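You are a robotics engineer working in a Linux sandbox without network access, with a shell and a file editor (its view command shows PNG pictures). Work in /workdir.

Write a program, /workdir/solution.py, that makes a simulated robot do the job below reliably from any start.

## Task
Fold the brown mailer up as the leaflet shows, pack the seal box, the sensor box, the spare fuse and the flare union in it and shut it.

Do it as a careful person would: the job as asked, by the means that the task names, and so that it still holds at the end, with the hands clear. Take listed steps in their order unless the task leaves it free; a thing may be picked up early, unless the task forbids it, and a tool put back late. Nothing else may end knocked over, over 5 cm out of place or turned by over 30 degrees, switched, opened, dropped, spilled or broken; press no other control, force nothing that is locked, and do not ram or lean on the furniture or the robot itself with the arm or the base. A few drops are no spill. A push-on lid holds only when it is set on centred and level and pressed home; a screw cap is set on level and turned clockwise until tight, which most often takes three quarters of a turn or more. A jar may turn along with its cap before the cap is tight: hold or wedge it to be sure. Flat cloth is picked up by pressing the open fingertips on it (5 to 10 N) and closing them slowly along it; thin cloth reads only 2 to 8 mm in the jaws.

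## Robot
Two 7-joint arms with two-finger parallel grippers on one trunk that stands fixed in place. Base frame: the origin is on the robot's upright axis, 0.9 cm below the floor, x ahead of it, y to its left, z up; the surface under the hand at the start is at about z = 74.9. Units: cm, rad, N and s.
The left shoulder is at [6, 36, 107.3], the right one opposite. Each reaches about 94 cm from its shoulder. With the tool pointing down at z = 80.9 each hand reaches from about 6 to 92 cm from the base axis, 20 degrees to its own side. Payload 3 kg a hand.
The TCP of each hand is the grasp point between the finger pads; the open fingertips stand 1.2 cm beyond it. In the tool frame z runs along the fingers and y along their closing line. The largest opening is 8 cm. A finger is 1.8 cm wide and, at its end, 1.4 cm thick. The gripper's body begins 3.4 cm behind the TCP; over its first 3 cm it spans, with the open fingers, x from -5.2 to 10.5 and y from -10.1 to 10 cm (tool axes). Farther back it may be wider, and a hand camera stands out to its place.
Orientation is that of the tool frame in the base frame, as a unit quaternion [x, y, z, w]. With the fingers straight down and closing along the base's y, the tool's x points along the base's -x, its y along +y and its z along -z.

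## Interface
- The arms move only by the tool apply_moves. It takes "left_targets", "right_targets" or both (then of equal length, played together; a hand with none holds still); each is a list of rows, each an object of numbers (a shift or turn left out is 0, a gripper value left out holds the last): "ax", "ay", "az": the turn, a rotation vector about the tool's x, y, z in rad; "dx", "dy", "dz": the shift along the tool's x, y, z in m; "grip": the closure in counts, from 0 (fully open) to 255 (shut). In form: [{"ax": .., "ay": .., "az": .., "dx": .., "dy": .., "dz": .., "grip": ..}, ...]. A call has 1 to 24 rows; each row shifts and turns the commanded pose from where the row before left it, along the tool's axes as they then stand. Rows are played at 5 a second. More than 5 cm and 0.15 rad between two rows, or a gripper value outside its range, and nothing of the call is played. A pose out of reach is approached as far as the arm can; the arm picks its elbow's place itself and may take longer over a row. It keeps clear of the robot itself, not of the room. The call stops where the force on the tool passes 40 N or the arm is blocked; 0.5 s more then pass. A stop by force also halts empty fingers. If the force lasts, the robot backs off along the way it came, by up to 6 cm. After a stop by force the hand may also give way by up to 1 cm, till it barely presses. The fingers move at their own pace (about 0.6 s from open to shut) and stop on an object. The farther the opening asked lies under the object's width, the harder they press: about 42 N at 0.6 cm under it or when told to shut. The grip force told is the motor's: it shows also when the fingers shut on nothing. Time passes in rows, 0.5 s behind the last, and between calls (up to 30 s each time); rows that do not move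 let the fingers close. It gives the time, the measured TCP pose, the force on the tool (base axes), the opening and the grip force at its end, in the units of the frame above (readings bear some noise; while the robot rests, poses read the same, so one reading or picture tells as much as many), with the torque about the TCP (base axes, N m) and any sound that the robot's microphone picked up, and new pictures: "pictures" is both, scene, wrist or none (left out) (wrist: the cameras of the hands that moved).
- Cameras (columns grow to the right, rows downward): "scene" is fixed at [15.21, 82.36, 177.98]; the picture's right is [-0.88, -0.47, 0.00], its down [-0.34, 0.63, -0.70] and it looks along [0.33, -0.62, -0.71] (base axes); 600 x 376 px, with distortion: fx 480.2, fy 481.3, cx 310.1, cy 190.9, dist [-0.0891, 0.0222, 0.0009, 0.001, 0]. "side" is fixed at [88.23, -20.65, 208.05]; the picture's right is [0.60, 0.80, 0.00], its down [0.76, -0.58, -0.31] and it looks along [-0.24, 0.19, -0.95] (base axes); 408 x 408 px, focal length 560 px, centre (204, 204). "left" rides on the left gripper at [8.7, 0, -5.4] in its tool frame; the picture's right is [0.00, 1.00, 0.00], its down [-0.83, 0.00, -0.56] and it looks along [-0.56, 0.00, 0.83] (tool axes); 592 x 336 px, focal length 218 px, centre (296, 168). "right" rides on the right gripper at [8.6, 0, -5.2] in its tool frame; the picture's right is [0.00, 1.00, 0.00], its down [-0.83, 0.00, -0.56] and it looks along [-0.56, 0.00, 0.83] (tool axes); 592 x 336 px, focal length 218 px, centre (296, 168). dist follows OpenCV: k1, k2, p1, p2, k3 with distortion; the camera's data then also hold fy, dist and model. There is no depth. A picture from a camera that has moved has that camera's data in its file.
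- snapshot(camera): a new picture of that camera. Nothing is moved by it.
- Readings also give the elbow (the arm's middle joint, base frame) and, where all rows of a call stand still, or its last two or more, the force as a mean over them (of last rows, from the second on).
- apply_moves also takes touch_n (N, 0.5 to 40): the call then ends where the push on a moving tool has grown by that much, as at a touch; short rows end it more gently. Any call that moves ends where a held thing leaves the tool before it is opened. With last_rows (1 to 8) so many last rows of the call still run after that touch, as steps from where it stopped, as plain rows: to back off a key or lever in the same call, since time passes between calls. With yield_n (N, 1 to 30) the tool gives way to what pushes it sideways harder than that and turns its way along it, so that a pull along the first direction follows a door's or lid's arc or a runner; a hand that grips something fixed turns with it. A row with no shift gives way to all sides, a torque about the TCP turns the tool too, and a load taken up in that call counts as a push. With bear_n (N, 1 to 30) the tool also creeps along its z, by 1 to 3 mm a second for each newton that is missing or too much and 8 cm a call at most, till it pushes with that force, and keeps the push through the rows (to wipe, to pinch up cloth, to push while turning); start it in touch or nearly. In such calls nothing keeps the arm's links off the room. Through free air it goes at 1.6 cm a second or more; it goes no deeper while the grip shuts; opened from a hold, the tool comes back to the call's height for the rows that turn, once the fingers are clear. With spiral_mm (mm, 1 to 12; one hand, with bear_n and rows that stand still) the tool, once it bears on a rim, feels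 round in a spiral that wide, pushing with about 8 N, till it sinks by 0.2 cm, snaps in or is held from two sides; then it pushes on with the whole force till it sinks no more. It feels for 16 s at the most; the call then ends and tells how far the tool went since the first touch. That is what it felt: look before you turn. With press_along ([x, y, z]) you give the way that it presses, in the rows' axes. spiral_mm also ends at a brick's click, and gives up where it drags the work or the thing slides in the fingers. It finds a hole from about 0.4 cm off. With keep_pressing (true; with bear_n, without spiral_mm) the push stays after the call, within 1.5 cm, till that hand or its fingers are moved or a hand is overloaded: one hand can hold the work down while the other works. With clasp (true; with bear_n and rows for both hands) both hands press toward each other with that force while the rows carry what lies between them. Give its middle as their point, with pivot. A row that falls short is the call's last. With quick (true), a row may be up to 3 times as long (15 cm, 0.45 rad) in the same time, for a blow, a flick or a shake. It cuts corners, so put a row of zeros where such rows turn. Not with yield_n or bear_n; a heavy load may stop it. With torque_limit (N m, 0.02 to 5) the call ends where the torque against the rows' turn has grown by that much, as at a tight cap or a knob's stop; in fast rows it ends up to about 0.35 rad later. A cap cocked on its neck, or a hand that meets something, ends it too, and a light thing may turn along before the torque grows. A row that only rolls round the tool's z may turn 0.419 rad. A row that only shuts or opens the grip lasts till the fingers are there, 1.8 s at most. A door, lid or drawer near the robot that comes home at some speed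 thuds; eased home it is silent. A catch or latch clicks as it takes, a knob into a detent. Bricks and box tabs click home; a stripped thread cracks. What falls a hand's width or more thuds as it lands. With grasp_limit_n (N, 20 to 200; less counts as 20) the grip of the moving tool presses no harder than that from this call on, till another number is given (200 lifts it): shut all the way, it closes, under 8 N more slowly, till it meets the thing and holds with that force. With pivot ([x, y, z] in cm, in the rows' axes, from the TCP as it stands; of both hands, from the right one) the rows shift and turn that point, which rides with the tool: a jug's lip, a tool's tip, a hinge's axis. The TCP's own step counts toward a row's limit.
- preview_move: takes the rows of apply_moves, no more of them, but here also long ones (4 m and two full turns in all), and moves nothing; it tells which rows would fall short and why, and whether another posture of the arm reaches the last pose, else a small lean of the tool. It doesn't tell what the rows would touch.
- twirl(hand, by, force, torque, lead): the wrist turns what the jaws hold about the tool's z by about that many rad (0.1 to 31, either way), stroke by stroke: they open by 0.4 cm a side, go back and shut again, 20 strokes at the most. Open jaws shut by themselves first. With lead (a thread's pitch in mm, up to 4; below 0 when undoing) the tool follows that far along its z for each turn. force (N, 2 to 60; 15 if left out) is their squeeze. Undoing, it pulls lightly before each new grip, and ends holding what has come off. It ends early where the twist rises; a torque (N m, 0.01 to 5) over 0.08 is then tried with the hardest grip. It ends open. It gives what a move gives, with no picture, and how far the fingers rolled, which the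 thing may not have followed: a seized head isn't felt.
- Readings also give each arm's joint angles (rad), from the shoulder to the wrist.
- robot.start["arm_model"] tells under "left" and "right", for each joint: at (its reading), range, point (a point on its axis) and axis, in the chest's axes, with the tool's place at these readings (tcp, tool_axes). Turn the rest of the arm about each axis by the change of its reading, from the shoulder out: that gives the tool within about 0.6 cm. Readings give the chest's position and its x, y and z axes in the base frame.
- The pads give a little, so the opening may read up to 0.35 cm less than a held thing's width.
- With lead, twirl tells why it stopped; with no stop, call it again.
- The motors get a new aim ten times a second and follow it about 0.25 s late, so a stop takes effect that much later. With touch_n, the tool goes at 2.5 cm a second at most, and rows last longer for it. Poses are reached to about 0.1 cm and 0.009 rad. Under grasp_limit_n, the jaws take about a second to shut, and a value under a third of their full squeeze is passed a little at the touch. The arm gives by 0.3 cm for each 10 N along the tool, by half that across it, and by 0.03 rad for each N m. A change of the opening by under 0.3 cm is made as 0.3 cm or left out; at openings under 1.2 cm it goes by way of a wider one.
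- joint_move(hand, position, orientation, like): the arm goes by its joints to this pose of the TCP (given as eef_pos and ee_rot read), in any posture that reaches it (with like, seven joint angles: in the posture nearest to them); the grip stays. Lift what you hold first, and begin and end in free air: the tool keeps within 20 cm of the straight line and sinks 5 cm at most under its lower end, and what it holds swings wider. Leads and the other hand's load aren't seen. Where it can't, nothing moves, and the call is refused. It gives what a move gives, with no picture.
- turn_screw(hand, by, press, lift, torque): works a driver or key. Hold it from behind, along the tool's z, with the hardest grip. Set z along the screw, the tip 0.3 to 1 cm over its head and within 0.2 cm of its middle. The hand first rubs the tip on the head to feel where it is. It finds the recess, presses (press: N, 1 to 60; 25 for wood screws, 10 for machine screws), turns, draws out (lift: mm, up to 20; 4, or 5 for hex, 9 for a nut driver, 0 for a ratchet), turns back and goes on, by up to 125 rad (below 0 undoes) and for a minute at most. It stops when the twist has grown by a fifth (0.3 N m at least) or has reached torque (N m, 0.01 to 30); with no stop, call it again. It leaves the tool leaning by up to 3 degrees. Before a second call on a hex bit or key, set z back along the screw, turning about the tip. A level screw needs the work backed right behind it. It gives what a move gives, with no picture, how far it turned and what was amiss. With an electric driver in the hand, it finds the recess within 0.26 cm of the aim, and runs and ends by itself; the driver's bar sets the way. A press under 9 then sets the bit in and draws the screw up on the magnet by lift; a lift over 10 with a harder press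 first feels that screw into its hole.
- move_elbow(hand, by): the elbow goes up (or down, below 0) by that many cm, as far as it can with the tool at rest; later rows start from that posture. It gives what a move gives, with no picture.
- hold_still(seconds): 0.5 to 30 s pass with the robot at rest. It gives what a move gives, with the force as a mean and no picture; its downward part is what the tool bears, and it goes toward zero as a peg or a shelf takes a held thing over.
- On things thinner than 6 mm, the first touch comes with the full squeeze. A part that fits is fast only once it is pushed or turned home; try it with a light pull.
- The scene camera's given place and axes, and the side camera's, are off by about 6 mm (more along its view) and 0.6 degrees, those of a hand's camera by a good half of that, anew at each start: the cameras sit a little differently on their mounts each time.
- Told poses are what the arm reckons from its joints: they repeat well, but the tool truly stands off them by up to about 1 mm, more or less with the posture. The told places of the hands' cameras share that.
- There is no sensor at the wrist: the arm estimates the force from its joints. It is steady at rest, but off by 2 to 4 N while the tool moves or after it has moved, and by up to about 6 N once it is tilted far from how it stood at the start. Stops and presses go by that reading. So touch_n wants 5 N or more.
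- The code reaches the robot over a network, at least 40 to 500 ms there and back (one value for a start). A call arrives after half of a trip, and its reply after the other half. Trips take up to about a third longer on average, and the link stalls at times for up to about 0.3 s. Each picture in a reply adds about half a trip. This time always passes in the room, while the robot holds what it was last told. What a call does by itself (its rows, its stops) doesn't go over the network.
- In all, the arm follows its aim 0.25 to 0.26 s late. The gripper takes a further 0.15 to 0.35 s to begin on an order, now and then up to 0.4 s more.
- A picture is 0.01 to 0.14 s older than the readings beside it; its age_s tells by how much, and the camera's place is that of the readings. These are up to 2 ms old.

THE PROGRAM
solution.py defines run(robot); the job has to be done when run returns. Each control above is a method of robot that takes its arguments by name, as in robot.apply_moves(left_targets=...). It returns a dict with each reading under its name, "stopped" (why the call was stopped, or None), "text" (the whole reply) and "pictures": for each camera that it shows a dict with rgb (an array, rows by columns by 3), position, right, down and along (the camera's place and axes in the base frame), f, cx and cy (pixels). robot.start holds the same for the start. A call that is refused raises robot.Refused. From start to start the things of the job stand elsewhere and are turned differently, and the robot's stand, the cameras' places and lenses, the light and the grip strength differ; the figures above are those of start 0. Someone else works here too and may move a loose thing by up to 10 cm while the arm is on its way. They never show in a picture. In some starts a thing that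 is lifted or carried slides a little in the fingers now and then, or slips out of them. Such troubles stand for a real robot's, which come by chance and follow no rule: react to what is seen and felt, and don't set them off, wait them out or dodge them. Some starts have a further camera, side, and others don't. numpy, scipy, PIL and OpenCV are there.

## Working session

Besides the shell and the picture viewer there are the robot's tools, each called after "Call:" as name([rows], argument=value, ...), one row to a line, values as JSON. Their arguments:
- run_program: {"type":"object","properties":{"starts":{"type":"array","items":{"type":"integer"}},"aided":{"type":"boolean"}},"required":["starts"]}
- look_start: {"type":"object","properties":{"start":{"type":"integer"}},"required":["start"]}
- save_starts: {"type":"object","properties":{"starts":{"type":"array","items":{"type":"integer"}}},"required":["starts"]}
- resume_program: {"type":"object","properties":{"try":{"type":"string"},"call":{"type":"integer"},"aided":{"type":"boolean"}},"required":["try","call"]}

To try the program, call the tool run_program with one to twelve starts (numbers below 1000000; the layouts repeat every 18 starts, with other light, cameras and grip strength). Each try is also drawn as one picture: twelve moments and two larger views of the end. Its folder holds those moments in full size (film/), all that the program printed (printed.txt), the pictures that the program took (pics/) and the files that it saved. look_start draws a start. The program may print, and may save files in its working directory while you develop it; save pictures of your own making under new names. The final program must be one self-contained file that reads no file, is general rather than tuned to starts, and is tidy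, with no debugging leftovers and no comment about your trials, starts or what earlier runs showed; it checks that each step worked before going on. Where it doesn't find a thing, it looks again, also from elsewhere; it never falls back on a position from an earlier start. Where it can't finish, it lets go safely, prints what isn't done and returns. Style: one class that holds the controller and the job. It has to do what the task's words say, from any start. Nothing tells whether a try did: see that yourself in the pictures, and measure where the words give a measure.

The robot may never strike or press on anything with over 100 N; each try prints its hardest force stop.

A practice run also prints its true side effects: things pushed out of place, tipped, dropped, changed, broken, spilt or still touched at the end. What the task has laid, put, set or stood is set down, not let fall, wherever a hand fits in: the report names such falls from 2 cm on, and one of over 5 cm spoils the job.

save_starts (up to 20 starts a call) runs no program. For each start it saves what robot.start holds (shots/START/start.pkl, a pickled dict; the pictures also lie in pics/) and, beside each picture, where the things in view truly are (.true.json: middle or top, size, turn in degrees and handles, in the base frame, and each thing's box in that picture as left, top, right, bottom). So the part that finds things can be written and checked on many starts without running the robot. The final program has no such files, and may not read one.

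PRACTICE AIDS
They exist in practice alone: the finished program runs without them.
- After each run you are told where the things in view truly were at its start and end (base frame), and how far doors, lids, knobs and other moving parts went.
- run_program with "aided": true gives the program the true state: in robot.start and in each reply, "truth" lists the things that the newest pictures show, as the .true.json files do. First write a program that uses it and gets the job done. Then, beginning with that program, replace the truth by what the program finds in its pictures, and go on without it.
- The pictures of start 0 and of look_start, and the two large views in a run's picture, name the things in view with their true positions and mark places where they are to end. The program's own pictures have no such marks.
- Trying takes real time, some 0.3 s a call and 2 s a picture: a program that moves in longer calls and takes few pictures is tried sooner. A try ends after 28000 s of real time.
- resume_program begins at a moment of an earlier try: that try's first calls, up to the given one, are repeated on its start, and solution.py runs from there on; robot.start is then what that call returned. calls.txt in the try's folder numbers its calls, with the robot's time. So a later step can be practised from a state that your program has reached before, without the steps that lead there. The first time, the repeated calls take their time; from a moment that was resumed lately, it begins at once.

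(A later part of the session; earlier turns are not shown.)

Call:
run_program(starts=[109,112,114,115,117,118,119,120,122,123,125,16], aided=true)

```text
start 109: the program ran to its end; ended at 1033 s after 480 calls; force stops 1, the hardest at 40 N; side effects: none; picture: runs/039_start109/film.png
truly, at the start (base frame, cm): brown mailer middle [54.2, 0.4, 73.7], turned -102.0 degrees; seal box middle [49.9, 41.9, 74.5], turned -69.0 degrees; brown mailer inside top [54.6, 0.3, 73.8], turned -102.0 degrees; sensor box middle [45.8, 23.8, 74.4], turned 123.0 degrees; spare fuse middle [39.8, -20.0, 74.7], turned -58.0 degrees; flare union middle [62.8, -25.7, 74.4], turned 22.0 degrees; brown mailer right inner wall middle [50.3, -18.5, 73.7], turned to 0.0 degrees (shut 90.0, open 0.0); brown mailer right wall top middle [50.9, -15.4, 73.7], turned to 0.0 degrees (shut 90.0, open 0.0); brown mailer right outer wall middle [51.6, -12.2, 73.7], turned to -0.0 degrees (shut 90.0, open 0.0); brown mailer right front ear middle [43.5, -9.6, 73.7], turned to -0.0 degrees (shut 90.0, open 0.0); brown mailer right back ear middle [60.1, -13.1, 73.7], turned to 0.0 degrees (shut 90.0, open 0.0); brown mailer left inner wall middle [58.2, 19.3, 73.7], turned to 0.0 degrees (shut 90.0, open 0.0); brown mailer left wall top middle [57.5, 16.1, 73.7], turned to 0.0 degrees (shut 90.0, open 0.0); brown mailer front wall middle [45.8, 2.1, 73.7], turned to 0.0 degrees (shut 90.0, open 0.0); brown mailer right lid wing middle [68.8, -13.8, 73.7], turned to 0.0 degrees (shut 90.0, open 0.0); brown mailer back wall middle [62.7, -1.4, 73.7], turned to -0.0 degrees (shut 90.0, open 0.0)
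truly, at the end (base frame, cm): brown mailer middle [54.9, 0.2, 73.7], turned -91.0 degrees; seal box middle [55.4, 5.3, 74.8], turned 0.0 degrees; brown mailer inside top [55.3, 0.2, 73.8], turned -91.0 degrees; sensor box middle [55.3, -2.6, 74.7], turned 179.0 degrees; spare fuse middle [54.9, 1.4, 75.0], turned 0.0 degrees; brown mailer right wall top middle [54.8, -9.4, 79.6], turned to 85.5 degrees (shut 90.0, open 0.0); brown mailer left wall top middle [55.0, 9.7, 79.6], turned to 88.0 degrees (shut 90.0, open 0.0); brown mailer right lid wing middle [54.3, -8.3, 79.3], turned to 95.1 degrees (shut 90.0, open 0.0); brown mailer left lid wing middle [54.6, 8.6, 79.3], turned to 96.3 degrees (shut 90.0, open 0.0); brown mailer right outer wall middle [54.7, -9.7, 76.7], turned to 89.5 degrees (shut 90.0, open 0.0); brown mailer right inner wall middle [54.8, -9.0, 76.8], turned to 93.8 degrees (shut 90.0, open 0.0); brown mailer right front ear middle [51.6, -9.3, 76.5], turned to 89.5 degrees (shut 90.0, open 0.0); brown mailer right back ear middle [57.9, -9.4, 76.5], turned to 89.5 degrees (shut 90.0, open 0.0); brown mailer left outer wall middle [55.0, 10.0, 76.7], turned to 89.5 degrees (shut 90.0, open 0.0); brown mailer left inner wall middle [55.0, 9.3, 76.7], turned to 91.3 degrees (shut 90.0, open 0.0); brown mailer left front ear middle [51.8, 9.7, 76.5], turned to 89.5 degrees (shut 90.0, open 0.0)
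truly, parts that move: brown mailer right inner wall turns from 90 (shut) to 0 (open) degrees: 0 at the start, -0.1 to 111.5 on the way, 93.8 at the end; brown mailer right wall top turns from 90 (shut) to 0 (open) degrees: 0 at the start, 0 to 99.3 on the way, 85.5 at the end; brown mailer right outer wall turns from 90 (shut) to 0 (open) degrees: -0 at the start, -0 to 90.4 on the way, 89.5 at the end; brown mailer right front ear turns from 90 (shut) to 0 (open) degrees: -0 at the start, -66.3 to 150.6 on the way, 89.5 at the end; brown mailer right back ear turns from 90 (shut) to 0 (open) degrees: 0 at the start, -52.5 to 149.8 on the way, 89.5 at the end; brown mailer left inner wall turns from 90 (shut) to 0 (open) degrees: 0 at the start, 0 to 104.4 on the way, 91.3 at the end; brown mailer left wall top turns from 90 (shut) to 0 (open) degrees: 0 at the start, -0.2 to 99.3 on the way, 88 at the end; brown mailer front wall turns from 90 (shut) to 0 (open) degrees: 0 at the start, 0 to 157.2 on the way, 89.5 at the end
While trying to pack the spare fuse: the spare fuse is not where it was
While trying to shut the lid: stopped in row 3 (left hand): the force on the tool passed its limit at 40 N (the readings are from after the stop); the commanded pose is now the measured one
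The mailer is folded, packed and shut.

start 112: the program ran to its end; ended at 526 s after 247 calls; force stops 0; side effects: none; picture: runs/039_start112/film.png
truly, at the start (base frame, cm): brown mailer middle [59.9, -0.8, 75.0], turned -132.0 degrees; seal box middle [51.6, 22.5, 75.8], turned -101.0 degrees; brown mailer inside top [60.2, -1.1, 75.2], turned -132.0 degrees; sensor box middle [72.9, 31.1, 75.8], turned 154.0 degrees; spare fuse middle [40.5, -35.4, 76.1], turned 73.0 degrees; flare union middle [53.9, -31.5, 75.8], turned 133.0 degrees; brown mailer left front ear middle [61.8, 13.7, 75.0], turned to -0.0 degrees (shut 90.0, open 0.0); brown mailer right inner wall middle [46.9, -15.1, 75.0], turned to 0.0 degrees (shut 90.0, open 0.0); brown mailer right wall top middle [49.1, -12.7, 75.0], turned to 0.0 degrees (shut 90.0, open 0.0); brown mailer right outer wall middle [51.3, -10.3, 75.0], turned to -0.0 degrees (shut 90.0, open 0.0); brown mailer front wall middle [53.6, 4.9, 75.0], turned to 0.0 degrees (shut 90.0, open 0.0); brown mailer right back ear middle [58.1, -15.4, 75.0], turned to 0.0 degrees (shut 90.0, open 0.0); brown mailer left outer wall middle [68.6, 8.6, 75.0], turned to -0.0 degrees (shut 90.0, open 0.0); brown mailer left wall top middle [70.8, 11.0, 75.0], turned to 0.0 degrees (shut 90.0, open 0.0); brown mailer left inner wall middle [73.0, 13.4, 75.0], turned to 0.0 degrees (shut 90.0, open 0.0); brown mailer right front ear middle [45.6, -4.0, 75.0], turned to -0.0 degrees (shut 90.0, open 0.0)
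truly, at the end (base frame, cm): brown mailer middle [55.0, -1.8, 75.0], turned -90.0 degrees; seal box middle [54.1, 42.1, 75.8], turned 180.0 degrees; brown mailer inside top [55.4, -1.8, 75.2], turned -90.0 degrees; sensor box middle [72.9, 31.1, 75.8], turned 154.0 degrees; spare fuse middle [40.5, -35.4, 76.1], turned 73.0 degrees; flare union middle [50.1, -41.7, 75.8], turned 180.0 degrees; brown mailer left front ear middle [47.9, 9.8, 77.9], turned to -35.7 degrees (shut 90.0, open 0.0); brown mailer left inner wall middle [55.1, 17.5, 75.3], turned to 0.9 degrees (shut 90.0, open 0.0); brown mailer left wall top middle [55.1, 14.3, 75.1], turned to 1.2 degrees (shut 90.0, open 0.0); brown mailer left lid wing middle [61.4, 9.1, 86.5], turned to 0.0 degrees (shut 90.0, open 0.0); brown mailer left outer wall middle [55.0, 11.0, 75.1], turned to 0.7 degrees (shut 90.0, open 0.0); brown mailer left back ear middle [62.1, 9.9, 77.8], turned to -28.2 degrees (shut 90.0, open 0.0); brown mailer front wall middle [49.3, -1.8, 78.0], turned to 89.6 degrees (shut 90.0, open 0.0); brown mailer right lid wing middle [61.4, -12.7, 86.5], turned to 0.1 degrees (shut 90.0, open 0.0); brown mailer lid middle [61.4, -1.8, 86.4], turned to 0.6 degrees (shut 90.0, open 0.0); brown mailer tuck flap middle [61.8, -1.8, 94.5], turned to 1.3 degrees (shut 90.0, open 0.0)
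truly, parts that move: brown mailer left front ear turns from 90 (shut) to 0 (open) degrees: -0 at the start, -64 to -0 on the way, -35.7 at the end; brown mailer right inner wall turns from 90 (shut) to 0 (open) degrees: 0 at the start, -0.1 to 111.5 on the way, 65 at the end; brown mailer right wall top turns from 90 (shut) to 0 (open) degrees: 0 at the start, 0 to 99.1 on the way, 52.4 at the end; brown mailer right outer wall turns from 90 (shut) to 0 (open) degrees: -0 at the start, -0.1 to 90.4 on the way, 88.1 at the end; brown mailer front wall turns from 90 (shut) to 0 (open) degrees: 0 at the start, 0 to 157.4 on the way, 89.6 at the end; brown mailer right back ear turns from 90 (shut) to 0 (open) degrees: 0 at the start, -53.1 to 153.8 on the way, 89.4 at the end; brown mailer left outer wall turns from 90 (shut) to 0 (open) degrees: -0 at the start, -0 to 3.2 on the way, 0.7 at the end; brown mailer left wall top turns from 90 (shut) to 0 (open) degrees: 0 at the start, -0.2 to 1.3 on the way, 1.2 at the end
Stopped: could not lock the right side. Not done: folding the mailer, packing it, shutting it.

start 114: the program ran to its end; ended at 517 s after 248 calls; force stops 0; side effects: none; picture: runs/039_start114/film.png
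truly, at the start (base frame, cm): brown mailer middle [63.6, 25.7, 74.5], turned -142.0 degrees; seal box middle [57.7, 51.8, 75.2], turned 110.0 degrees; brown mailer inside top [63.9, 25.4, 74.6], turned -142.0 degrees; sensor box middle [47.0, 36.7, 75.2], turned -92.0 degrees; spare fuse middle [54.6, -5.7, 75.5], turned -119.0 degrees; flare union middle [77.0, -14.2, 75.3], turned 153.0 degrees; brown mailer right front ear middle [49.0, 24.9, 74.5], turned to -0.0 degrees (shut 90.0, open 0.0); brown mailer front wall middle [58.3, 32.4, 74.5], turned to 0.0 degrees (shut 90.0, open 0.0); brown mailer right outer wall middle [53.6, 17.7, 74.5], turned to -0.0 degrees (shut 90.0, open 0.0); brown mailer left front ear middle [67.8, 39.8, 74.5], turned to -0.0 degrees (shut 90.0, open 0.0); brown mailer right wall top middle [51.0, 15.7, 74.5], turned to 0.0 degrees (shut 90.0, open 0.0); brown mailer right inner wall middle [48.5, 13.7, 74.5], turned to 0.0 degrees (shut 90.0, open 0.0); brown mailer left outer wall middle [73.7, 33.6, 74.5], turned to -0.0 degrees (shut 90.0, open 0.0); brown mailer right back ear middle [59.5, 11.6, 74.5], turned to 0.0 degrees (shut 90.0, open 0.0); brown mailer back wall middle [69.0, 18.9, 74.5], turned to -0.0 degrees (shut 90.0, open 0.0); brown mailer left wall top middle [76.2, 35.7, 74.5], turned to 0.0 degrees (shut 90.0, open 0.0)
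truly, at the end (base frame, cm): brown mailer middle [55.0, 2.6, 74.5], turned -90.0 degrees; seal box middle [57.7, 51.8, 75.2], turned 110.0 degrees; brown mailer inside top [55.4, 2.6, 74.6], turned -90.0 degrees; sensor box middle [47.0, 36.7, 75.2], turned -92.0 degrees; spare fuse middle [47.9, -34.7, 75.5], turned -180.0 degrees; flare union middle [56.5, -41.3, 75.3], turned -180.0 degrees; brown mailer left front ear middle [47.9, 14.2, 77.3], turned to -35.3 degrees (shut 90.0, open 0.0); brown mailer left inner wall middle [55.0, 22.0, 74.7], turned to 0.9 degrees (shut 90.0, open 0.0); brown mailer left wall top middle [55.0, 18.7, 74.6], turned to 1.1 degrees (shut 90.0, open 0.0); brown mailer left lid wing middle [60.7, 13.5, 86.0], turned to 0.0 degrees (shut 90.0, open 0.0); brown mailer left outer wall middle [55.0, 15.4, 74.5], turned to 0.7 degrees (shut 90.0, open 0.0); brown mailer left back ear middle [61.8, 14.4, 77.3], turned to -27.3 degrees (shut 90.0, open 0.0); brown mailer front wall middle [49.4, 2.6, 77.4], turned to 89.9 degrees (shut 90.0, open 0.0); brown mailer lid middle [60.7, 2.7, 85.9], turned to 0.8 degrees (shut 90.0, open 0.0); brown mailer tuck flap middle [60.6, 2.7, 94.0], turned to 1.4 degrees (shut 90.0, open 0.0); brown mailer right lid wing middle [60.7, -8.2, 86.0], turned to 0.1 degrees (shut 90.0, open 0.0)
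truly, parts that move: brown mailer right front ear turns from 90 (shut) to 0 (open) degrees: -0 at the start, -66.6 to 150.3 on the way, 89.5 at the end; brown mailer front wall turns from 90 (shut) to 0 (open) degrees: 0 at the start, 0 to 157.3 on the way, 89.9 at the end; brown mailer right outer wall turns from 90 (shut) to 0 (open) degrees: -0 at the start, -0 to 90.4 on the way, 89.6 at the end; brown mailer left front ear turns from 90 (shut) to 0 (open) degrees: -0 at the start, -63.4 to -0 on the way, -35.3 at the end; brown mailer right wall top turns from 90 (shut) to 0 (open) degrees: 0 at the start, -0.1 to 99.2 on the way, 69.8 at the end; brown mailer right inner wall turns from 90 (shut) to 0 (open) degrees: 0 at the start, -0.2 to 111.7 on the way, 106.1 at the end; brown mailer left outer wall turns from 90 (shut) to 0 (open) degrees: -0 at the start, -0 to 3.1 on the way, 0.7 at the end; brown mailer right back ear turns from 90 (shut) to 0 (open) degrees: 0 at the start, -51.9 to 151.5 on the way, 89.5 at the end
Stopped: could not lock the right side. Not done: folding the mailer, packing it, shutting it.

start 115: the program ran to its end; ended at 582 s after 260 calls; force stops 0; side effects: none; picture: runs/039_start115/film.png
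truly, at the start (base frame, cm): brown mailer middle [53.3, 0.8, 73.7], turned -75.0 degrees; seal box middle [58.1, 32.6, 74.5], turned 14.0 degrees; brown mailer inside top [53.7, 0.9, 73.9], turned -75.0 degrees; sensor box middle [64.9, 44.1, 74.4], turned -123.0 degrees; spare fuse middle [67.1, -41.2, 74.8], turned 86.0 degrees; flare union middle [59.8, -28.4, 74.6], turned -56.0 degrees; brown mailer right inner wall middle [58.2, -17.9, 73.7], turned to 0.0 degrees (shut 90.0, open 0.0); brown mailer left wall top middle [49.2, 16.3, 73.7], turned to 0.0 degrees (shut 90.0, open 0.0); brown mailer left inner wall middle [48.4, 19.4, 73.7], turned to 0.0 degrees (shut 90.0, open 0.0); brown mailer right wall top middle [57.4, -14.8, 73.7], turned to 0.0 degrees (shut 90.0, open 0.0); brown mailer left outer wall middle [50.0, 13.1, 73.7], turned to -0.0 degrees (shut 90.0, open 0.0); brown mailer left front ear middle [42.0, 10.2, 73.7], turned to -0.0 degrees (shut 90.0, open 0.0); brown mailer left back ear middle [58.4, 14.5, 73.7], turned to 0.0 degrees (shut 90.0, open 0.0); brown mailer right outer wall middle [56.5, -11.6, 73.7], turned to -0.0 degrees (shut 90.0, open 0.0); brown mailer right front ear middle [48.2, -13.0, 73.7], turned to -0.0 degrees (shut 90.0, open 0.0); brown mailer right back ear middle [64.5, -8.7, 73.7], turned to 0.0 degrees (shut 90.0, open 0.0)
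truly, at the end (base frame, cm): brown mailer middle [54.9, -0.4, 73.7], turned -90.0 degrees; seal box middle [53.4, 42.4, 74.5], turned 0.0 degrees; brown mailer inside top [55.3, -0.4, 73.9], turned -90.0 degrees; sensor box middle [64.9, 44.1, 74.4], turned -123.0 degrees; spare fuse middle [67.1, -41.2, 74.8], turned 86.0 degrees; flare union middle [50.2, -40.8, 74.6], turned 0.0 degrees; brown mailer left front ear middle [47.8, 11.1, 76.6], turned to -35.3 degrees (shut 90.0, open 0.0); brown mailer left inner wall middle [54.9, 18.9, 74.0], turned to 1.0 degrees (shut 90.0, open 0.0); brown mailer left wall top middle [54.9, 15.7, 73.8], turned to 1.2 degrees (shut 90.0, open 0.0); brown mailer left lid wing middle [60.5, 10.5, 85.2], turned to 0.0 degrees (shut 90.0, open 0.0); brown mailer left outer wall middle [54.9, 12.4, 73.8], turned to 0.8 degrees (shut 90.0, open 0.0); brown mailer left back ear middle [61.7, 11.3, 76.5], turned to -27.5 degrees (shut 90.0, open 0.0); brown mailer front wall middle [49.3, -0.4, 76.7], turned to 90.1 degrees (shut 90.0, open 0.0); brown mailer lid middle [60.5, -0.4, 85.1], turned to 0.9 degrees (shut 90.0, open 0.0); brown mailer right lid wing middle [60.5, -11.2, 85.2], turned to 0.1 degrees (shut 90.0, open 0.0); brown mailer tuck flap middle [60.3, -0.4, 93.2], turned to 1.4 degrees (shut 90.0, open 0.0)
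truly, parts that move: brown mailer right inner wall turns from 90 (shut) to 0 (open) degrees: 0 at the start, -0.1 to 111.2 on the way, 64.9 at the end; brown mailer left wall top turns from 90 (shut) to 0 (open) degrees: 0 at the start, -0.2 to 1.3 on the way, 1.2 at the end; brown mailer left inner wall turns from 90 (shut) to 0 (open) degrees: 0 at the start, 0 to 1 on the way, 1 at the end; brown mailer right wall top turns from 90 (shut) to 0 (open) degrees: 0 at the start, -0.1 to 99.2 on the way, 52.8 at the end; brown mailer left outer wall turns from 90 (shut) to 0 (open) degrees: -0 at the start, -0 to 3.2 on the way, 0.8 at the end; brown mailer left front ear turns from 90 (shut) to 0 (open) degrees: -0 at the start, -63.3 to -0 on the way, -35.3 at the end; brown mailer left back ear turns from 90 (shut) to 0 (open) degrees: 0 at the start, -52.2 to 0 on the way, -27.5 at the end; brown mailer right outer wall turns from 90 (shut) to 0 (open) degrees: -0 at the start, -0 to 90.4 on the way, 88.1 at the end
Stopped: could not lock the right side. Not done: folding the mailer, packing it, shutting it.

start 117: the program ran to its end; ended at 593 s after 287 calls; force stops 0; side effects: none; picture: runs/039_start117/film.png
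truly, at the start (base frame, cm): brown mailer middle [68.0, 12.4, 74.0], turned 21.0 degrees; seal box middle [66.1, 47.1, 74.8], turned 71.0 degrees; brown mailer inside top [67.8, 12.8, 74.1], turned 21.0 degrees; sensor box middle [84.4, 33.5, 74.7], turned -47.0 degrees; spare fuse middle [47.1, -28.7, 75.0], turned -118.0 degrees; flare union middle [48.7, -13.0, 74.8], turned 124.0 degrees; brown mailer left front ear middle [59.8, 0.2, 74.0], turned to -0.0 degrees (shut 90.0, open 0.0); brown mailer front wall middle [71.1, 4.4, 74.0], turned to 0.0 degrees (shut 90.0, open 0.0); brown mailer left wall top middle [53.0, 6.6, 74.0], turned to 0.0 degrees (shut 90.0, open 0.0); brown mailer left outer wall middle [56.0, 7.8, 74.0], turned to -0.0 degrees (shut 90.0, open 0.0); brown mailer left inner wall middle [50.0, 5.5, 74.0], turned to 0.0 degrees (shut 90.0, open 0.0); brown mailer right front ear middle [82.2, 8.8, 74.0], turned to -0.0 degrees (shut 90.0, open 0.0); brown mailer left back ear middle [53.8, 16.0, 74.0], turned to 0.0 degrees (shut 90.0, open 0.0)
truly, at the end (base frame, cm): brown mailer middle [54.9, 0.6, 74.0], turned -91.0 degrees; seal box middle [66.1, 47.1, 74.8], turned 71.0 degrees; brown mailer inside top [55.3, 0.6, 74.1], turned -91.0 degrees; sensor box middle [84.4, 33.5, 74.7], turned -47.0 degrees; spare fuse middle [59.7, -43.4, 75.0], turned 180.0 degrees; flare union middle [50.4, -39.3, 74.8], turned -180.0 degrees; brown mailer left front ear middle [47.8, 12.2, 76.8], turned to -35.1 degrees (shut 90.0, open 0.0); brown mailer left inner wall middle [55.0, 19.9, 74.2], turned to 0.9 degrees (shut 90.0, open 0.0); brown mailer left wall top middle [55.0, 16.7, 74.1], turned to 1.1 degrees (shut 90.0, open 0.0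); brown mailer left lid wing middle [60.7, 11.4, 85.5], turned to 0.0 degrees (shut 90.0, open 0.0); brown mailer left outer wall middle [55.0, 13.4, 74.0], turned to 0.7 degrees (shut 90.0, open 0.0); brown mailer left back ear middle [61.8, 12.3, 76.8], turned to -26.1 degrees (shut 90.0, open 0.0); brown mailer front wall middle [49.2, 0.7, 76.9], turned to 89.6 degrees (shut 90.0, open 0.0); brown mailer right lid wing middle [60.5, -10.3, 85.5], turned to 0.1 degrees (shut 90.0, open 0.0); brown mailer lid middle [60.6, 0.6, 85.4], turned to 0.8 degrees (shut 90.0, open 0.0); brown mailer tuck flap middle [60.6, 0.6, 93.5], turned to 1.4 degrees (shut 90.0, open 0.0)
truly, parts that move: brown mailer left front ear turns from 90 (shut) to 0 (open) degrees: -0 at the start, -63.2 to -0 on the way, -35.1 at the end; brown mailer front wall turns from 90 (shut) to 0 (open) degrees: 0 at the start, 0 to 157.1 on the way, 89.6 at the end; brown mailer left wall top turns from 90 (shut) to 0 (open) degrees: 0 at the start, -0.2 to 1.2 on the way, 1.1 at the end; brown mailer left outer wall turns from 90 (shut) to 0 (open) degrees: -0 at the start, -0 to 3.1 on the way, 0.7 at the end; brown mailer left inner wall turns from 90 (shut) to 0 (open) degrees: 0 at the start, 0 to 0.9 on the way, 0.9 at the end; brown mailer right front ear turns from 90 (shut) to 0 (open) degrees: -0 at the start, -66 to 150.7 on the way, 88.7 at the end; brown mailer left back ear turns from 90 (shut) to 0 (open) degrees: 0 at the start, -50.1 to 0 on the way, -26.1 at the end; brown mailer left lid wing turns from 90 (shut) to 0 (open) degrees: 0 at the start, 0 to 0.1 on the way, 0 at the end
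Stopped: could not lock the right side. Not done: folding the mailer, packing it, shutting it.

start 118: the program ran to its end; ended at 168 s after 222 calls; force stops 0; side effects: none; picture: runs/039_start118/film.png
truly, at the start (base frame, cm): brown mailer middle [65.9, 8.9, 73.7], turned 167.0 degrees; seal box middle [78.6, 24.4, 74.5], turned 48.0 degrees; brown mailer inside top [65.8, 8.5, 73.9], turned 167.0 degrees; sensor box middle [70.1, 34.4, 74.5], turned 50.0 degrees; spare fuse middle [46.7, -17.0, 74.8], turned -38.0 degrees; flare union middle [56.6, -34.6, 74.6], turned -128.0 degrees; brown mailer right front ear middle [56.1, 19.8, 73.7], turned to -0.0 degrees (shut 90.0, open 0.0); brown mailer front wall middle [67.8, 17.2, 73.7], turned to 0.0 degrees (shut 90.0, open 0.0); brown mailer tuck flap middle [60.2, -15.6, 73.7], turned to -0.0 degrees (shut 90.0, open 0.0); brown mailer lid middle [62.0, -7.7, 73.7], turned to -0.0 degrees (shut 90.0, open 0.0); brown mailer right outer wall middle [53.4, 11.8, 73.7], turned to -0.0 degrees (shut 90.0, open 0.0); brown mailer left lid wing middle [72.6, -10.3, 73.7], turned to 0.0 degrees (shut 90.0, open 0.0); brown mailer right wall top middle [50.2, 12.5, 73.7], turned to 0.0 degrees (shut 90.0, open 0.0); brown mailer right lid wing middle [51.4, -5.4, 73.7], turned to 0.0 degrees (shut 90.0, open 0.0); brown mailer right inner wall middle [47.0, 13.2, 73.7], turned to 0.0 degrees (shut 90.0, open 0.0); brown mailer left front ear middle [79.5, 14.4, 73.7], turned to -0.0 degrees (shut 90.0, open 0.0)
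truly, at the end (base frame, cm): brown mailer middle [65.9, 8.9, 73.7], turned 167.0 degrees; seal box middle [78.6, 24.4, 74.5], turned 48.0 degrees; brown mailer inside top [65.8, 8.5, 73.9], turned 167.0 degrees; sensor box middle [70.1, 34.4, 74.5], turned 50.0 degrees; spare fuse middle [46.7, -17.0, 74.8], turned -38.0 degrees; flare union middle [56.6, -34.6, 74.6], turned -128.0 degrees; brown mailer tuck flap middle [60.2, -15.6, 73.7], turned to 0.0 degrees (shut 90.0, open 0.0); brown mailer right front ear middle [56.1, 19.8, 73.7], turned to 0.0 degrees (shut 90.0, open 0.0); brown mailer front wall middle [67.8, 17.2, 73.7], turned to -0.0 degrees (shut 90.0, open 0.0); brown mailer lid middle [62.0, -7.7, 73.7], turned to -0.0 degrees (shut 90.0, open 0.0); brown mailer left lid wing middle [72.6, -10.3, 73.7], turned to 0.0 degrees (shut 90.0, open 0.0); brown mailer right outer wall middle [53.4, 11.8, 73.7], turned to 0.0 degrees (shut 90.0, open 0.0); brown mailer right lid wing middle [51.4, -5.4, 73.7], turned to 0.0 degrees (shut 90.0, open 0.0); brown mailer right wall top middle [50.2, 12.5, 73.7], turned to -0.0 degrees (shut 90.0, open 0.0); brown mailer right inner wall middle [47.1, 13.2, 73.7], turned to -0.0 degrees (shut 90.0, open 0.0); brown mailer back wall middle [63.9, 0.5, 73.7], turned to 0.0 degrees (shut 90.0, open 0.0)
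truly, parts that move: brown mailer right front ear turns from 90 (shut) to 0 (open) degrees: -0 at the start, -0 to -0 on the way, 0 at the end; brown mailer front wall turns from 90 (shut) to 0 (open) degrees: 0 at the start, 0 to 0 on the way, -0 at the end; brown mailer tuck flap turns from 90 (shut) to 0 (open) degrees: -0 at the start, -0 to -0 on the way, 0 at the end; brown mailer lid turns from 90 (shut) to 0 (open) degrees: -0 at the start, -0 to -0 on the way, -0 at the end; brown mailer right outer wall turns from 90 (shut) to 0 (open) degrees: -0 at the start, -0 to -0 on the way, 0 at the end; brown mailer left lid wing turns from 90 (shut) to 0 (open) degrees: 0 at the start, 0 to 0 on the way, 0 at the end; brown mailer right wall top turns from 90 (shut) to 0 (open) degrees: 0 at the start, 0 to 0 on the way, -0 at the end; brown mailer right lid wing turns from 90 (shut) to 0 (open) degrees: 0 at the start, 0 to 0 on the way, 0 at the end
While trying to clear the table: the seal box was not found
While trying to clear the table: the seal box was not found
While trying to clear the table: the seal box was not found
While trying to clear the table: the seal box was not found
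While trying to clear the table: the seal box was not found
While trying to clear the table: the seal box was not found
While trying to clear the table: the seal box was not found
While trying to clear the table: the seal box was not found
While trying to clear the table: the seal box was not found
While trying to clear the table: the seal box was not found
Stopped: could not clear the table. Not done: folding the mailer, packing it, shutting it.

start 119: the program ran to its end; ended at 552 s after 261 calls; force stops 0; side effects: none; picture: runs/039_start119/film.png
truly, at the start (base frame, cm): brown mailer middle [52.0, 13.7, 74.0], turned -40.0 degrees; seal box middle [58.4, 48.4, 74.8], turned 26.0 degrees; brown mailer inside top [52.2, 14.0, 74.1], turned -40.0 degrees; sensor box middle [67.3, 46.8, 74.7], turned 143.0 degrees; spare fuse middle [49.3, -13.8, 75.0], turned -30.0 degrees; flare union middle [57.3, -8.0, 74.9], turned 7.0 degrees; brown mailer left lid wing middle [54.5, 33.8, 74.0], turned to 0.0 degrees (shut 90.0, open 0.0); brown mailer left back ear middle [48.1, 27.9, 74.0], turned to 0.0 degrees (shut 90.0, open 0.0); brown mailer right front ear middle [55.8, -0.5, 74.0], turned to -0.0 degrees (shut 90.0, open 0.0); brown mailer tuck flap middle [68.0, 33.1, 74.0], turned to -0.0 degrees (shut 90.0, open 0.0); brown mailer lid middle [62.8, 26.8, 74.0], turned to -0.0 degrees (shut 90.0, open 0.0); brown mailer right wall top middle [64.3, 3.4, 74.0], turned to 0.0 degrees (shut 90.0, open 0.0); brown mailer right inner wall middle [66.8, 1.4, 74.0], turned to 0.0 degrees (shut 90.0, open 0.0); brown mailer right outer wall middle [61.8, 5.5, 74.0], turned to -0.0 degrees (shut 90.0, open 0.0); brown mailer left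 inner wall middle [37.1, 26.0, 74.0], turned to 0.0 degrees (shut 90.0, open 0.0); brown mailer left wall top middle [39.6, 24.0, 74.0], turned to 0.0 degrees (shut 90.0, open 0.0)
truly, at the end (base frame, cm): brown mailer middle [55.1, 2.1, 74.0], turned -90.0 degrees; seal box middle [58.4, 48.4, 74.8], turned 26.0 degrees; brown mailer inside top [55.5, 2.1, 74.1], turned -90.0 degrees; sensor box middle [67.3, 46.8, 74.7], turned 143.0 degrees; spare fuse middle [65.4, -33.7, 75.0], turned 0.0 degrees; flare union middle [53.8, -41.4, 74.9], turned 0.0 degrees; brown mailer left front ear middle [47.9, 13.6, 76.8], turned to -35.5 degrees (shut 90.0, open 0.0); brown mailer left inner wall middle [55.0, 21.4, 74.2], turned to 0.9 degrees (shut 90.0, open 0.0); brown mailer left wall top middle [55.0, 18.2, 74.1], turned to 1.2 degrees (shut 90.0, open 0.0); brown mailer left lid wing middle [60.7, 13.0, 85.5], turned to 0.0 degrees (shut 90.0, open 0.0); brown mailer left outer wall middle [55.0, 14.9, 74.0], turned to 0.9 degrees (shut 90.0, open 0.0); brown mailer left back ear middle [61.9, 13.8, 76.8], turned to -27.5 degrees (shut 90.0, open 0.0); brown mailer front wall middle [49.4, 2.1, 76.9], turned to 89.9 degrees (shut 90.0, open 0.0); brown mailer lid middle [60.8, 2.1, 85.4], turned to 0.9 degrees (shut 90.0, open 0.0); brown mailer tuck flap middle [60.7, 2.1, 93.4], turned to 1.4 degrees (shut 90.0, open 0.0); brown mailer right lid wing middle [60.8, -8.8, 85.5], turned to 0.1 degrees (shut 90.0, open 0.0)
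truly, parts that move: brown mailer left lid wing turns from 90 (shut) to 0 (open) degrees: 0 at the start, 0 to 0 on the way, 0 at the end; brown mailer left back ear turns from 90 (shut) to 0 (open) degrees: 0 at the start, -52 to 0 on the way, -27.5 at the end; brown mailer right front ear turns from 90 (shut) to 0 (open) degrees: -0 at the start, -68.1 to 148.4 on the way, 87.8 at the end; brown mailer tuck flap turns from 90 (shut) to 0 (open) degrees: -0 at the start, -0 to 2.2 on the way, 1.4 at the end; brown mailer lid turns from 90 (shut) to 0 (open) degrees: -0 at the start, -6.3 to 10.9 on the way, 0.9 at the end; brown mailer right wall top turns from 90 (shut) to 0 (open) degrees: 0 at the start, -0.1 to 99.2 on the way, 52.5 at the end; brown mailer right inner wall turns from 90 (shut) to 0 (open) degrees: 0 at the start, 0 to 111.2 on the way, 65 at the end; brown mailer right outer wall turns from 90 (shut) to 0 (open) degrees: -0 at the start, -0 to 90.4 on the way, 88.2 at the end
Stopped: could not lock the right side. Not done: folding the mailer, packing it, shutting it.

start 120: the program ran to its end; ended at 1028 s after 456 calls; force stops 0; side effects: none; picture: runs/039_start120/film.png
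truly, at the start (base frame, cm): brown mailer middle [59.4, 4.0, 73.4], turned 40.0 degrees; seal box middle [38.7, 41.5, 74.2], turned -63.0 degrees; brown mailer inside top [59.1, 4.3, 73.5], turned 40.0 degrees; sensor box middle [56.6, 41.2, 74.2], turned 93.0 degrees; spare fuse middle [40.4, -27.5, 74.4], turned 117.0 degrees; flare union middle [62.9, -18.3, 74.2], turned 102.0 degrees; brown mailer left front ear middle [55.5, -10.1, 73.4], turned to -0.0 degrees (shut 90.0, open 0.0); brown mailer front wall middle [64.8, -2.6, 73.4], turned to 0.0 degrees (shut 90.0, open 0.0); brown mailer left outer wall middle [49.5, -4.1, 73.4], turned to -0.0 degrees (shut 90.0, open 0.0); brown mailer left wall top middle [47.0, -6.2, 73.4], turned to 0.0 degrees (shut 90.0, open 0.0); brown mailer left inner wall middle [44.5, -8.3, 73.4], turned to 0.0 degrees (shut 90.0, open 0.0); brown mailer tuck flap middle [43.4, 23.4, 73.4], turned to -0.0 degrees (shut 90.0, open 0.0); brown mailer right lid wing middle [56.9, 24.1, 73.4], turned to 0.0 degrees (shut 90.0, open 0.0); brown mailer lid middle [48.5, 17.2, 73.4], turned to -0.0 degrees (shut 90.0, open 0.0); brown mailer left back ear middle [44.7, 2.9, 73.4], turned to 0.0 degrees (shut 90.0, open 0.0); brown mailer right front ear middle [74.0, 5.1, 73.4], turned to -0.0 degrees (shut 90.0, open 0.0)
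truly, at the end (base frame, cm): brown mailer middle [55.0, 1.0, 73.4], turned -90.0 degrees; seal box middle [55.5, 6.1, 74.5], turned -1.0 degrees; brown mailer inside top [55.4, 1.0, 73.5], turned -90.0 degrees; sensor box middle [55.3, -1.5, 74.5], turned 180.0 degrees; spare fuse middle [55.3, 2.4, 74.7], turned 180.0 degrees; flare union middle [55.4, -5.1, 74.5], turned 180.0 degrees; brown mailer left wall top middle [55.0, 10.6, 79.3], turned to 88.0 degrees (shut 90.0, open 0.0); brown mailer right wall top middle [54.9, -8.5, 79.3], turned to 88.0 degrees (shut 90.0, open 0.0); brown mailer left outer wall middle [55.0, 10.9, 76.4], turned to 89.5 degrees (shut 90.0, open 0.0); brown mailer left lid wing middle [55.0, 9.5, 76.9], turned to 97.1 degrees (shut 90.0, open 0.0); brown mailer left inner wall middle [55.0, 10.2, 76.4], turned to 91.3 degrees (shut 90.0, open 0.0); brown mailer left front ear middle [51.8, 10.6, 76.2], turned to 89.5 degrees (shut 90.0, open 0.0); brown mailer right outer wall middle [54.9, -8.8, 76.4], turned to 89.5 degrees (shut 90.0, open 0.0); brown mailer left back ear middle [58.1, 10.5, 76.2], turned to 89.5 degrees (shut 90.0, open 0.0); brown mailer right lid wing middle [55.0, -7.4, 76.9], turned to 96.4 degrees (shut 90.0, open 0.0); brown mailer right inner wall middle [54.9, -8.1, 76.4], turned to 91.3 degrees (shut 90.0, open 0.0)
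truly, parts that move: brown mailer left front ear turns from 90 (shut) to 0 (open) degrees: -0 at the start, -63.1 to 149.3 on the way, 89.5 at the end; brown mailer front wall turns from 90 (shut) to 0 (open) degrees: 0 at the start, 0 to 157.4 on the way, 89.3 at the end; brown mailer left outer wall turns from 90 (shut) to 0 (open) degrees: -0 at the start, -0 to 90.4 on the way, 89.5 at the end; brown mailer left wall top turns from 90 (shut) to 0 (open) degrees: 0 at the start, -0.2 to 99.2 on the way, 88 at the end; brown mailer left inner wall turns from 90 (shut) to 0 (open) degrees: 0 at the start, 0 to 110.1 on the way, 91.3 at the end; brown mailer tuck flap turns from 90 (shut) to 0 (open) degrees: -0 at the start, -2.6 to 111.6 on the way, 88.2 at the end; brown mailer right lid wing turns from 90 (shut) to 0 (open) degrees: 0 at the start, 0 to 172 on the way, 96.4 at the end; brown mailer lid turns from 90 (shut) to 0 (open) degrees: -0 at the start, -41.1 to 91.4 on the way, 91.4 at the end
The mailer is folded, packed and shut.

start 122: the program ran to its end; ended at 697 s after 301 calls; force stops 0; side effects: none; picture: runs/039_start122/film.png
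truly, at the start (base frame, cm): brown mailer middle [67.0, -4.6, 75.1], turned -21.0 degrees; seal box middle [61.7, 34.0, 75.9], turned -10.0 degrees; brown mailer inside top [67.1, -4.3, 75.2], turned -21.0 degrees; sensor box middle [76.8, 30.2, 75.8], turned 28.0 degrees; spare fuse middle [66.8, -31.6, 76.1], turned -37.0 degrees; flare union middle [53.6, -28.2, 75.8], turned 49.0 degrees; brown mailer left lid wing middle [62.8, 15.2, 75.1], turned to 0.0 degrees (shut 90.0, open 0.0); brown mailer left back ear middle [58.7, 7.5, 75.1], turned to 0.0 degrees (shut 90.0, open 0.0); brown mailer tuck flap middle [75.8, 18.9, 75.1], turned to -0.0 degrees (shut 90.0, open 0.0); brown mailer lid middle [73.0, 11.3, 75.1], turned to -0.0 degrees (shut 90.0, open 0.0); brown mailer back wall middle [70.0, 3.4, 75.1], turned to -0.0 degrees (shut 90.0, open 0.0); brown mailer left wall top middle [51.9, 1.0, 75.1], turned to 0.0 degrees (shut 90.0, open 0.0); brown mailer left outer wall middle [55.0, -0.2, 75.1], turned to -0.0 degrees (shut 90.0, open 0.0); brown mailer left inner wall middle [48.9, 2.1, 75.1], turned to 0.0 degrees (shut 90.0, open 0.0); brown mailer left front ear middle [52.8, -8.4, 75.1], turned to -0.0 degrees (shut 90.0, open 0.0); brown mailer front wall middle [64.0, -12.7, 75.1], turned to 0.0 degrees (shut 90.0, open 0.0)
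truly, at the end (base frame, cm): brown mailer middle [55.0, 0.1, 75.1], turned -90.0 degrees; seal box middle [51.7, 42.0, 75.9], turned 0.0 degrees; brown mailer inside top [55.4, 0.1, 75.2], turned -90.0 degrees; sensor box middle [76.8, 30.2, 75.8], turned 28.0 degrees; spare fuse middle [64.7, -36.0, 76.1], turned 1.0 degrees; flare union middle [50.3, -40.3, 75.8], turned 0.0 degrees; brown mailer left front ear middle [47.9, 11.6, 77.9], turned to -35.4 degrees (shut 90.0, open 0.0); brown mailer left inner wall middle [54.9, 19.4, 75.3], turned to 0.8 degrees (shut 90.0, open 0.0); brown mailer left wall top middle [55.0, 16.1, 75.1], turned to 1.1 degrees (shut 90.0, open 0.0); brown mailer left lid wing middle [60.8, 10.9, 86.5], turned to 0.0 degrees (shut 90.0, open 0.0); brown mailer left outer wall middle [55.0, 12.9, 75.1], turned to 0.7 degrees (shut 90.0, open 0.0); brown mailer left back ear middle [61.8, 11.8, 77.8], turned to -26.5 degrees (shut 90.0, open 0.0); brown mailer front wall middle [49.3, 0.1, 78.0], turned to 89.9 degrees (shut 90.0, open 0.0); brown mailer right lid wing middle [60.9, -10.8, 86.5], turned to 0.1 degrees (shut 90.0, open 0.0); brown mailer lid middle [60.9, 0.1, 86.5], turned to 1.0 degrees (shut 90.0, open 0.0); brown mailer tuck flap middle [60.9, 0.1, 94.5], turned to 1.4 degrees (shut 90.0, open 0.0)
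truly, parts that move: brown mailer left lid wing turns from 90 (shut) to 0 (open) degrees: 0 at the start, 0 to 0 on the way, 0 at the end; brown mailer left back ear turns from 90 (shut) to 0 (open) degrees: 0 at the start, -50.5 to 0.1 on the way, -26.5 at the end; brown mailer tuck flap turns from 90 (shut) to 0 (open) degrees: -0 at the start, -0 to 2.8 on the way, 1.4 at the end; brown mailer lid turns from 90 (shut) to 0 (open) degrees: -0 at the start, -5.3 to 11.3 on the way, 1 at the end; brown mailer back wall turns from 90 (shut) to 0 (open) degrees: -0 at the start, -0 to 153.7 on the way, 88.3 at the end; brown mailer left wall top turns from 90 (shut) to 0 (open) degrees: 0 at the start, -0.2 to 1.1 on the way, 1.1 at the end; brown mailer left outer wall turns from 90 (shut) to 0 (open) degrees: -0 at the start, -0 to 2.8 on the way, 0.7 at the end; brown mailer left inner wall turns from 90 (shut) to 0 (open) degrees: 0 at the start, 0 to 0.9 on the way, 0.8 at the end
Stopped: could not lock the right side. Not done: folding the mailer, packing it, shutting it.

start 123: the program ran to its end; ended at 788 s after 365 calls; force stops 0; side effects: none; picture: runs/039_start123/film.png
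truly, at the start (base frame, cm): brown mailer middle [55.8, 0.1, 73.3], turned -130.0 degrees; seal box middle [56.6, 26.6, 74.0], turned 92.0 degrees; brown mailer inside top [56.1, -0.2, 73.5], turned -130.0 degrees; sensor box middle [76.9, 28.4, 74.0], turned 139.0 degrees; spare fuse middle [46.3, -31.1, 74.4], turned -119.0 degrees; flare union middle [67.2, -38.1, 74.2], turned -117.0 degrees; brown mailer right back ear middle [54.6, -14.6, 73.3], turned to 0.0 degrees (shut 90.0, open 0.0); brown mailer right lid wing middle [62.0, -19.3, 73.3], turned to 0.0 degrees (shut 90.0, open 0.0); brown mailer left front ear middle [57.1, 14.7, 73.3], turned to -0.0 degrees (shut 90.0, open 0.0); brown mailer right wall top middle [45.5, -12.3, 73.3], turned to 0.0 degrees (shut 90.0, open 0.0); brown mailer right outer wall middle [47.6, -9.7, 73.3], turned to -0.0 degrees (shut 90.0, open 0.0); brown mailer right inner wall middle [43.4, -14.7, 73.3], turned to 0.0 degrees (shut 90.0, open 0.0); brown mailer left inner wall middle [68.3, 14.8, 73.3], turned to 0.0 degrees (shut 90.0, open 0.0); brown mailer left wall top middle [66.2, 12.4, 73.3], turned to 0.0 degrees (shut 90.0, open 0.0); brown mailer left outer wall middle [64.1, 9.9, 73.3], turned to -0.0 degrees (shut 90.0, open 0.0); brown mailer back wall middle [62.4, -5.5, 73.3], turned to -0.0 degrees (shut 90.0, open 0.0)
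truly, at the end (base frame, cm): brown mailer middle [54.7, -0.8, 73.3], turned -90.0 degrees; seal box middle [55.3, 43.0, 74.0], turned -180.0 degrees; brown mailer inside top [55.1, -0.8, 73.5], turned -90.0 degrees; sensor box middle [64.6, 38.1, 74.0], turned -180.0 degrees; flare union middle [67.2, -38.1, 74.2], turned -117.0 degrees; brown mailer right wall top middle [54.7, -10.3, 79.3], turned to 81.3 degrees (shut 90.0, open 0.0); brown mailer right front ear middle [51.6, -10.3, 76.1], turned to 89.5 degrees (shut 90.0, open 0.0); brown mailer right outer wall middle [54.7, -10.6, 76.3], turned to 89.6 degrees (shut 90.0, open 0.0); brown mailer right lid wing middle [60.5, -11.7, 84.8], turned to 0.1 degrees (shut 90.0, open 0.0); brown mailer right inner wall middle [54.7, -9.9, 76.4], turned to 97.9 degrees (shut 90.0, open 0.0); brown mailer right back ear middle [57.9, -10.3, 76.2], turned to 89.5 degrees (shut 90.0, open 0.0); brown mailer front wall middle [49.1, -0.8, 76.2], turned to 90.0 degrees (shut 90.0, open 0.0); brown mailer lid middle [60.5, -0.8, 84.7], turned to 0.7 degrees (shut 90.0, open 0.0); brown mailer left lid wing middle [60.5, 10.1, 84.8], turned to 0.0 degrees (shut 90.0, open 0.0); brown mailer tuck flap middle [60.5, -0.8, 92.8], turned to 1.3 degrees (shut 90.0, open 0.0); brown mailer back wall middle [60.4, -0.8, 76.3], turned to 89.1 degrees (shut 90.0, open 0.0)
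truly, parts that move: brown mailer right back ear turns from 90 (shut) to 0 (open) degrees: 0 at the start, -50.7 to 150.9 on the way, 89.5 at the end; brown mailer right lid wing turns from 90 (shut) to 0 (open) degrees: 0 at the start, 0 to 0.2 on the way, 0.1 at the end; brown mailer left front ear turns from 90 (shut) to 0 (open) degrees: -0 at the start, -63.7 to 152.6 on the way, 89 at the end; brown mailer right wall top turns from 90 (shut) to 0 (open) degrees: 0 at the start, 0 to 99.2 on the way, 81.3 at the end; brown mailer right outer wall turns from 90 (shut) to 0 (open) degrees: -0 at the start, -0 to 90.4 on the way, 89.6 at the end; brown mailer right inner wall turns from 90 (shut) to 0 (open) degrees: 0 at the start, -0.1 to 111.1 on the way, 97.9 at the end; brown mailer left inner wall turns from 90 (shut) to 0 (open) degrees: 0 at the start, 0 to 111.2 on the way, 65.2 at the end; brown mailer left wall top turns from 90 (shut) to 0 (open) degrees: 0 at the start, -0.2 to 99.4 on the way, 52.5 at the end
Stopped: could not lock the left side. Not done: folding the mailer, packing it, shutting it.

start 125: the program ran to its end; ended at 867 s after 426 calls; force stops 0; side effects: none; picture: runs/039_start125/film.png
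truly, at the start (base frame, cm): brown mailer middle [60.6, 22.9, 74.2], turned -161.0 degrees; seal box middle [54.7, 40.6, 75.1], turned -85.0 degrees; brown mailer inside top [60.7, 22.5, 74.4], turned -161.0 degrees; sensor box middle [62.7, 41.8, 75.0], turned 33.0 degrees; spare fuse middle [57.2, -11.4, 75.3], turned 165.0 degrees; flare union middle [80.9, 1.7, 75.1], turned -177.0 degrees; brown mailer right lid wing middle [55.7, 3.2, 74.2], turned to 0.0 degrees (shut 90.0, open 0.0); brown mailer right back ear middle [51.9, 11.1, 74.2], turned to 0.0 degrees (shut 90.0, open 0.0); brown mailer front wall middle [57.8, 31.0, 74.2], turned to 0.0 degrees (shut 90.0, open 0.0); brown mailer tuck flap middle [68.6, -0.9, 74.2], turned to -0.0 degrees (shut 90.0, open 0.0); brown mailer right front ear middle [46.5, 27.1, 74.2], turned to -0.0 degrees (shut 90.0, open 0.0); brown mailer lid middle [66.0, 6.7, 74.2], turned to -0.0 degrees (shut 90.0, open 0.0); brown mailer right inner wall middle [42.3, 16.8, 74.2], turned to 0.0 degrees (shut 90.0, open 0.0); brown mailer right wall top middle [45.3, 17.8, 74.2], turned to 0.0 degrees (shut 90.0, open 0.0); brown mailer left front ear middle [69.2, 34.7, 74.2], turned to -0.0 degrees (shut 90.0, open 0.0); brown mailer right outer wall middle [48.4, 18.8, 74.2], turned to -0.0 degrees (shut 90.0, open 0.0)
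truly, at the end (base frame, cm): brown mailer middle [54.2, 3.8, 74.2], turned -90.0 degrees; seal box middle [54.4, 8.9, 75.4], turned 0.0 degrees; brown mailer inside top [54.6, 3.8, 74.4], turned -90.0 degrees; sensor box middle [54.6, 0.8, 75.3], turned 0.0 degrees; spare fuse middle [54.3, 4.7, 75.6], turned -180.0 degrees; flare union middle [54.7, -2.5, 75.4], turned -177.0 degrees; brown mailer left wall top middle [54.2, 13.3, 80.2], turned to 89.1 degrees (shut 90.0, open 0.0); brown mailer right wall top middle [54.3, -5.8, 80.2], turned to 88.8 degrees (shut 90.0, open 0.0); brown mailer left outer wall middle [54.2, 13.6, 77.2], turned to 89.5 degrees (shut 90.0, open 0.0); brown mailer left lid wing middle [54.3, 12.2, 77.8], turned to 95.7 degrees (shut 90.0, open 0.0); brown mailer left inner wall middle [54.2, 12.9, 77.3], turned to 90.2 degrees (shut 90.0, open 0.0); brown mailer left front ear middle [51.0, 13.3, 77.1], turned to 89.5 degrees (shut 90.0, open 0.0); brown mailer left back ear middle [57.3, 13.3, 77.0], turned to 89.5 degrees (shut 90.0, open 0.0); brown mailer right outer wall middle [54.3, -6.1, 77.2], turned to 89.5 degrees (shut 90.0, open 0.0); brown mailer right lid wing middle [54.3, -4.7, 77.8], turned to 95.3 degrees (shut 90.0, open 0.0); brown mailer right front ear middle [51.1, -5.8, 77.1], turned to 89.5 degrees (shut 90.0, open 0.0)
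truly, parts that move: brown mailer right lid wing turns from 90 (shut) to 0 (open) degrees: 0 at the start, -1.3 to 172 on the way, 95.3 at the end; brown mailer right back ear turns from 90 (shut) to 0 (open) degrees: 0 at the start, -54.3 to 150.1 on the way, 89.5 at the end; brown mailer front wall turns from 90 (shut) to 0 (open) degrees: 0 at the start, 0 to 157.3 on the way, 89.5 at the end; brown mailer tuck flap turns from 90 (shut) to 0 (open) degrees: -0 at the start, -2.6 to 107.6 on the way, 88 at the end; brown mailer right front ear turns from 90 (shut) to 0 (open) degrees: -0 at the start, -66.7 to 152.1 on the way, 89.5 at the end; brown mailer lid turns from 90 (shut) to 0 (open) degrees: -0 at the start, -39.4 to 91.5 on the way, 91.5 at the end; brown mailer right inner wall turns from 90 (shut) to 0 (open) degrees: 0 at the start, 0 to 104.6 on the way, 90.5 at the end; brown mailer right wall top turns from 90 (shut) to 0 (open) degrees: 0 at the start, 0 to 97.6 on the way, 88.8 at the end
The mailer is folded, packed and shut.

start 16: the program ran to its end; ended at 627 s after 260 calls; force stops 0; side effects: none; picture: runs/039_start16/film.png
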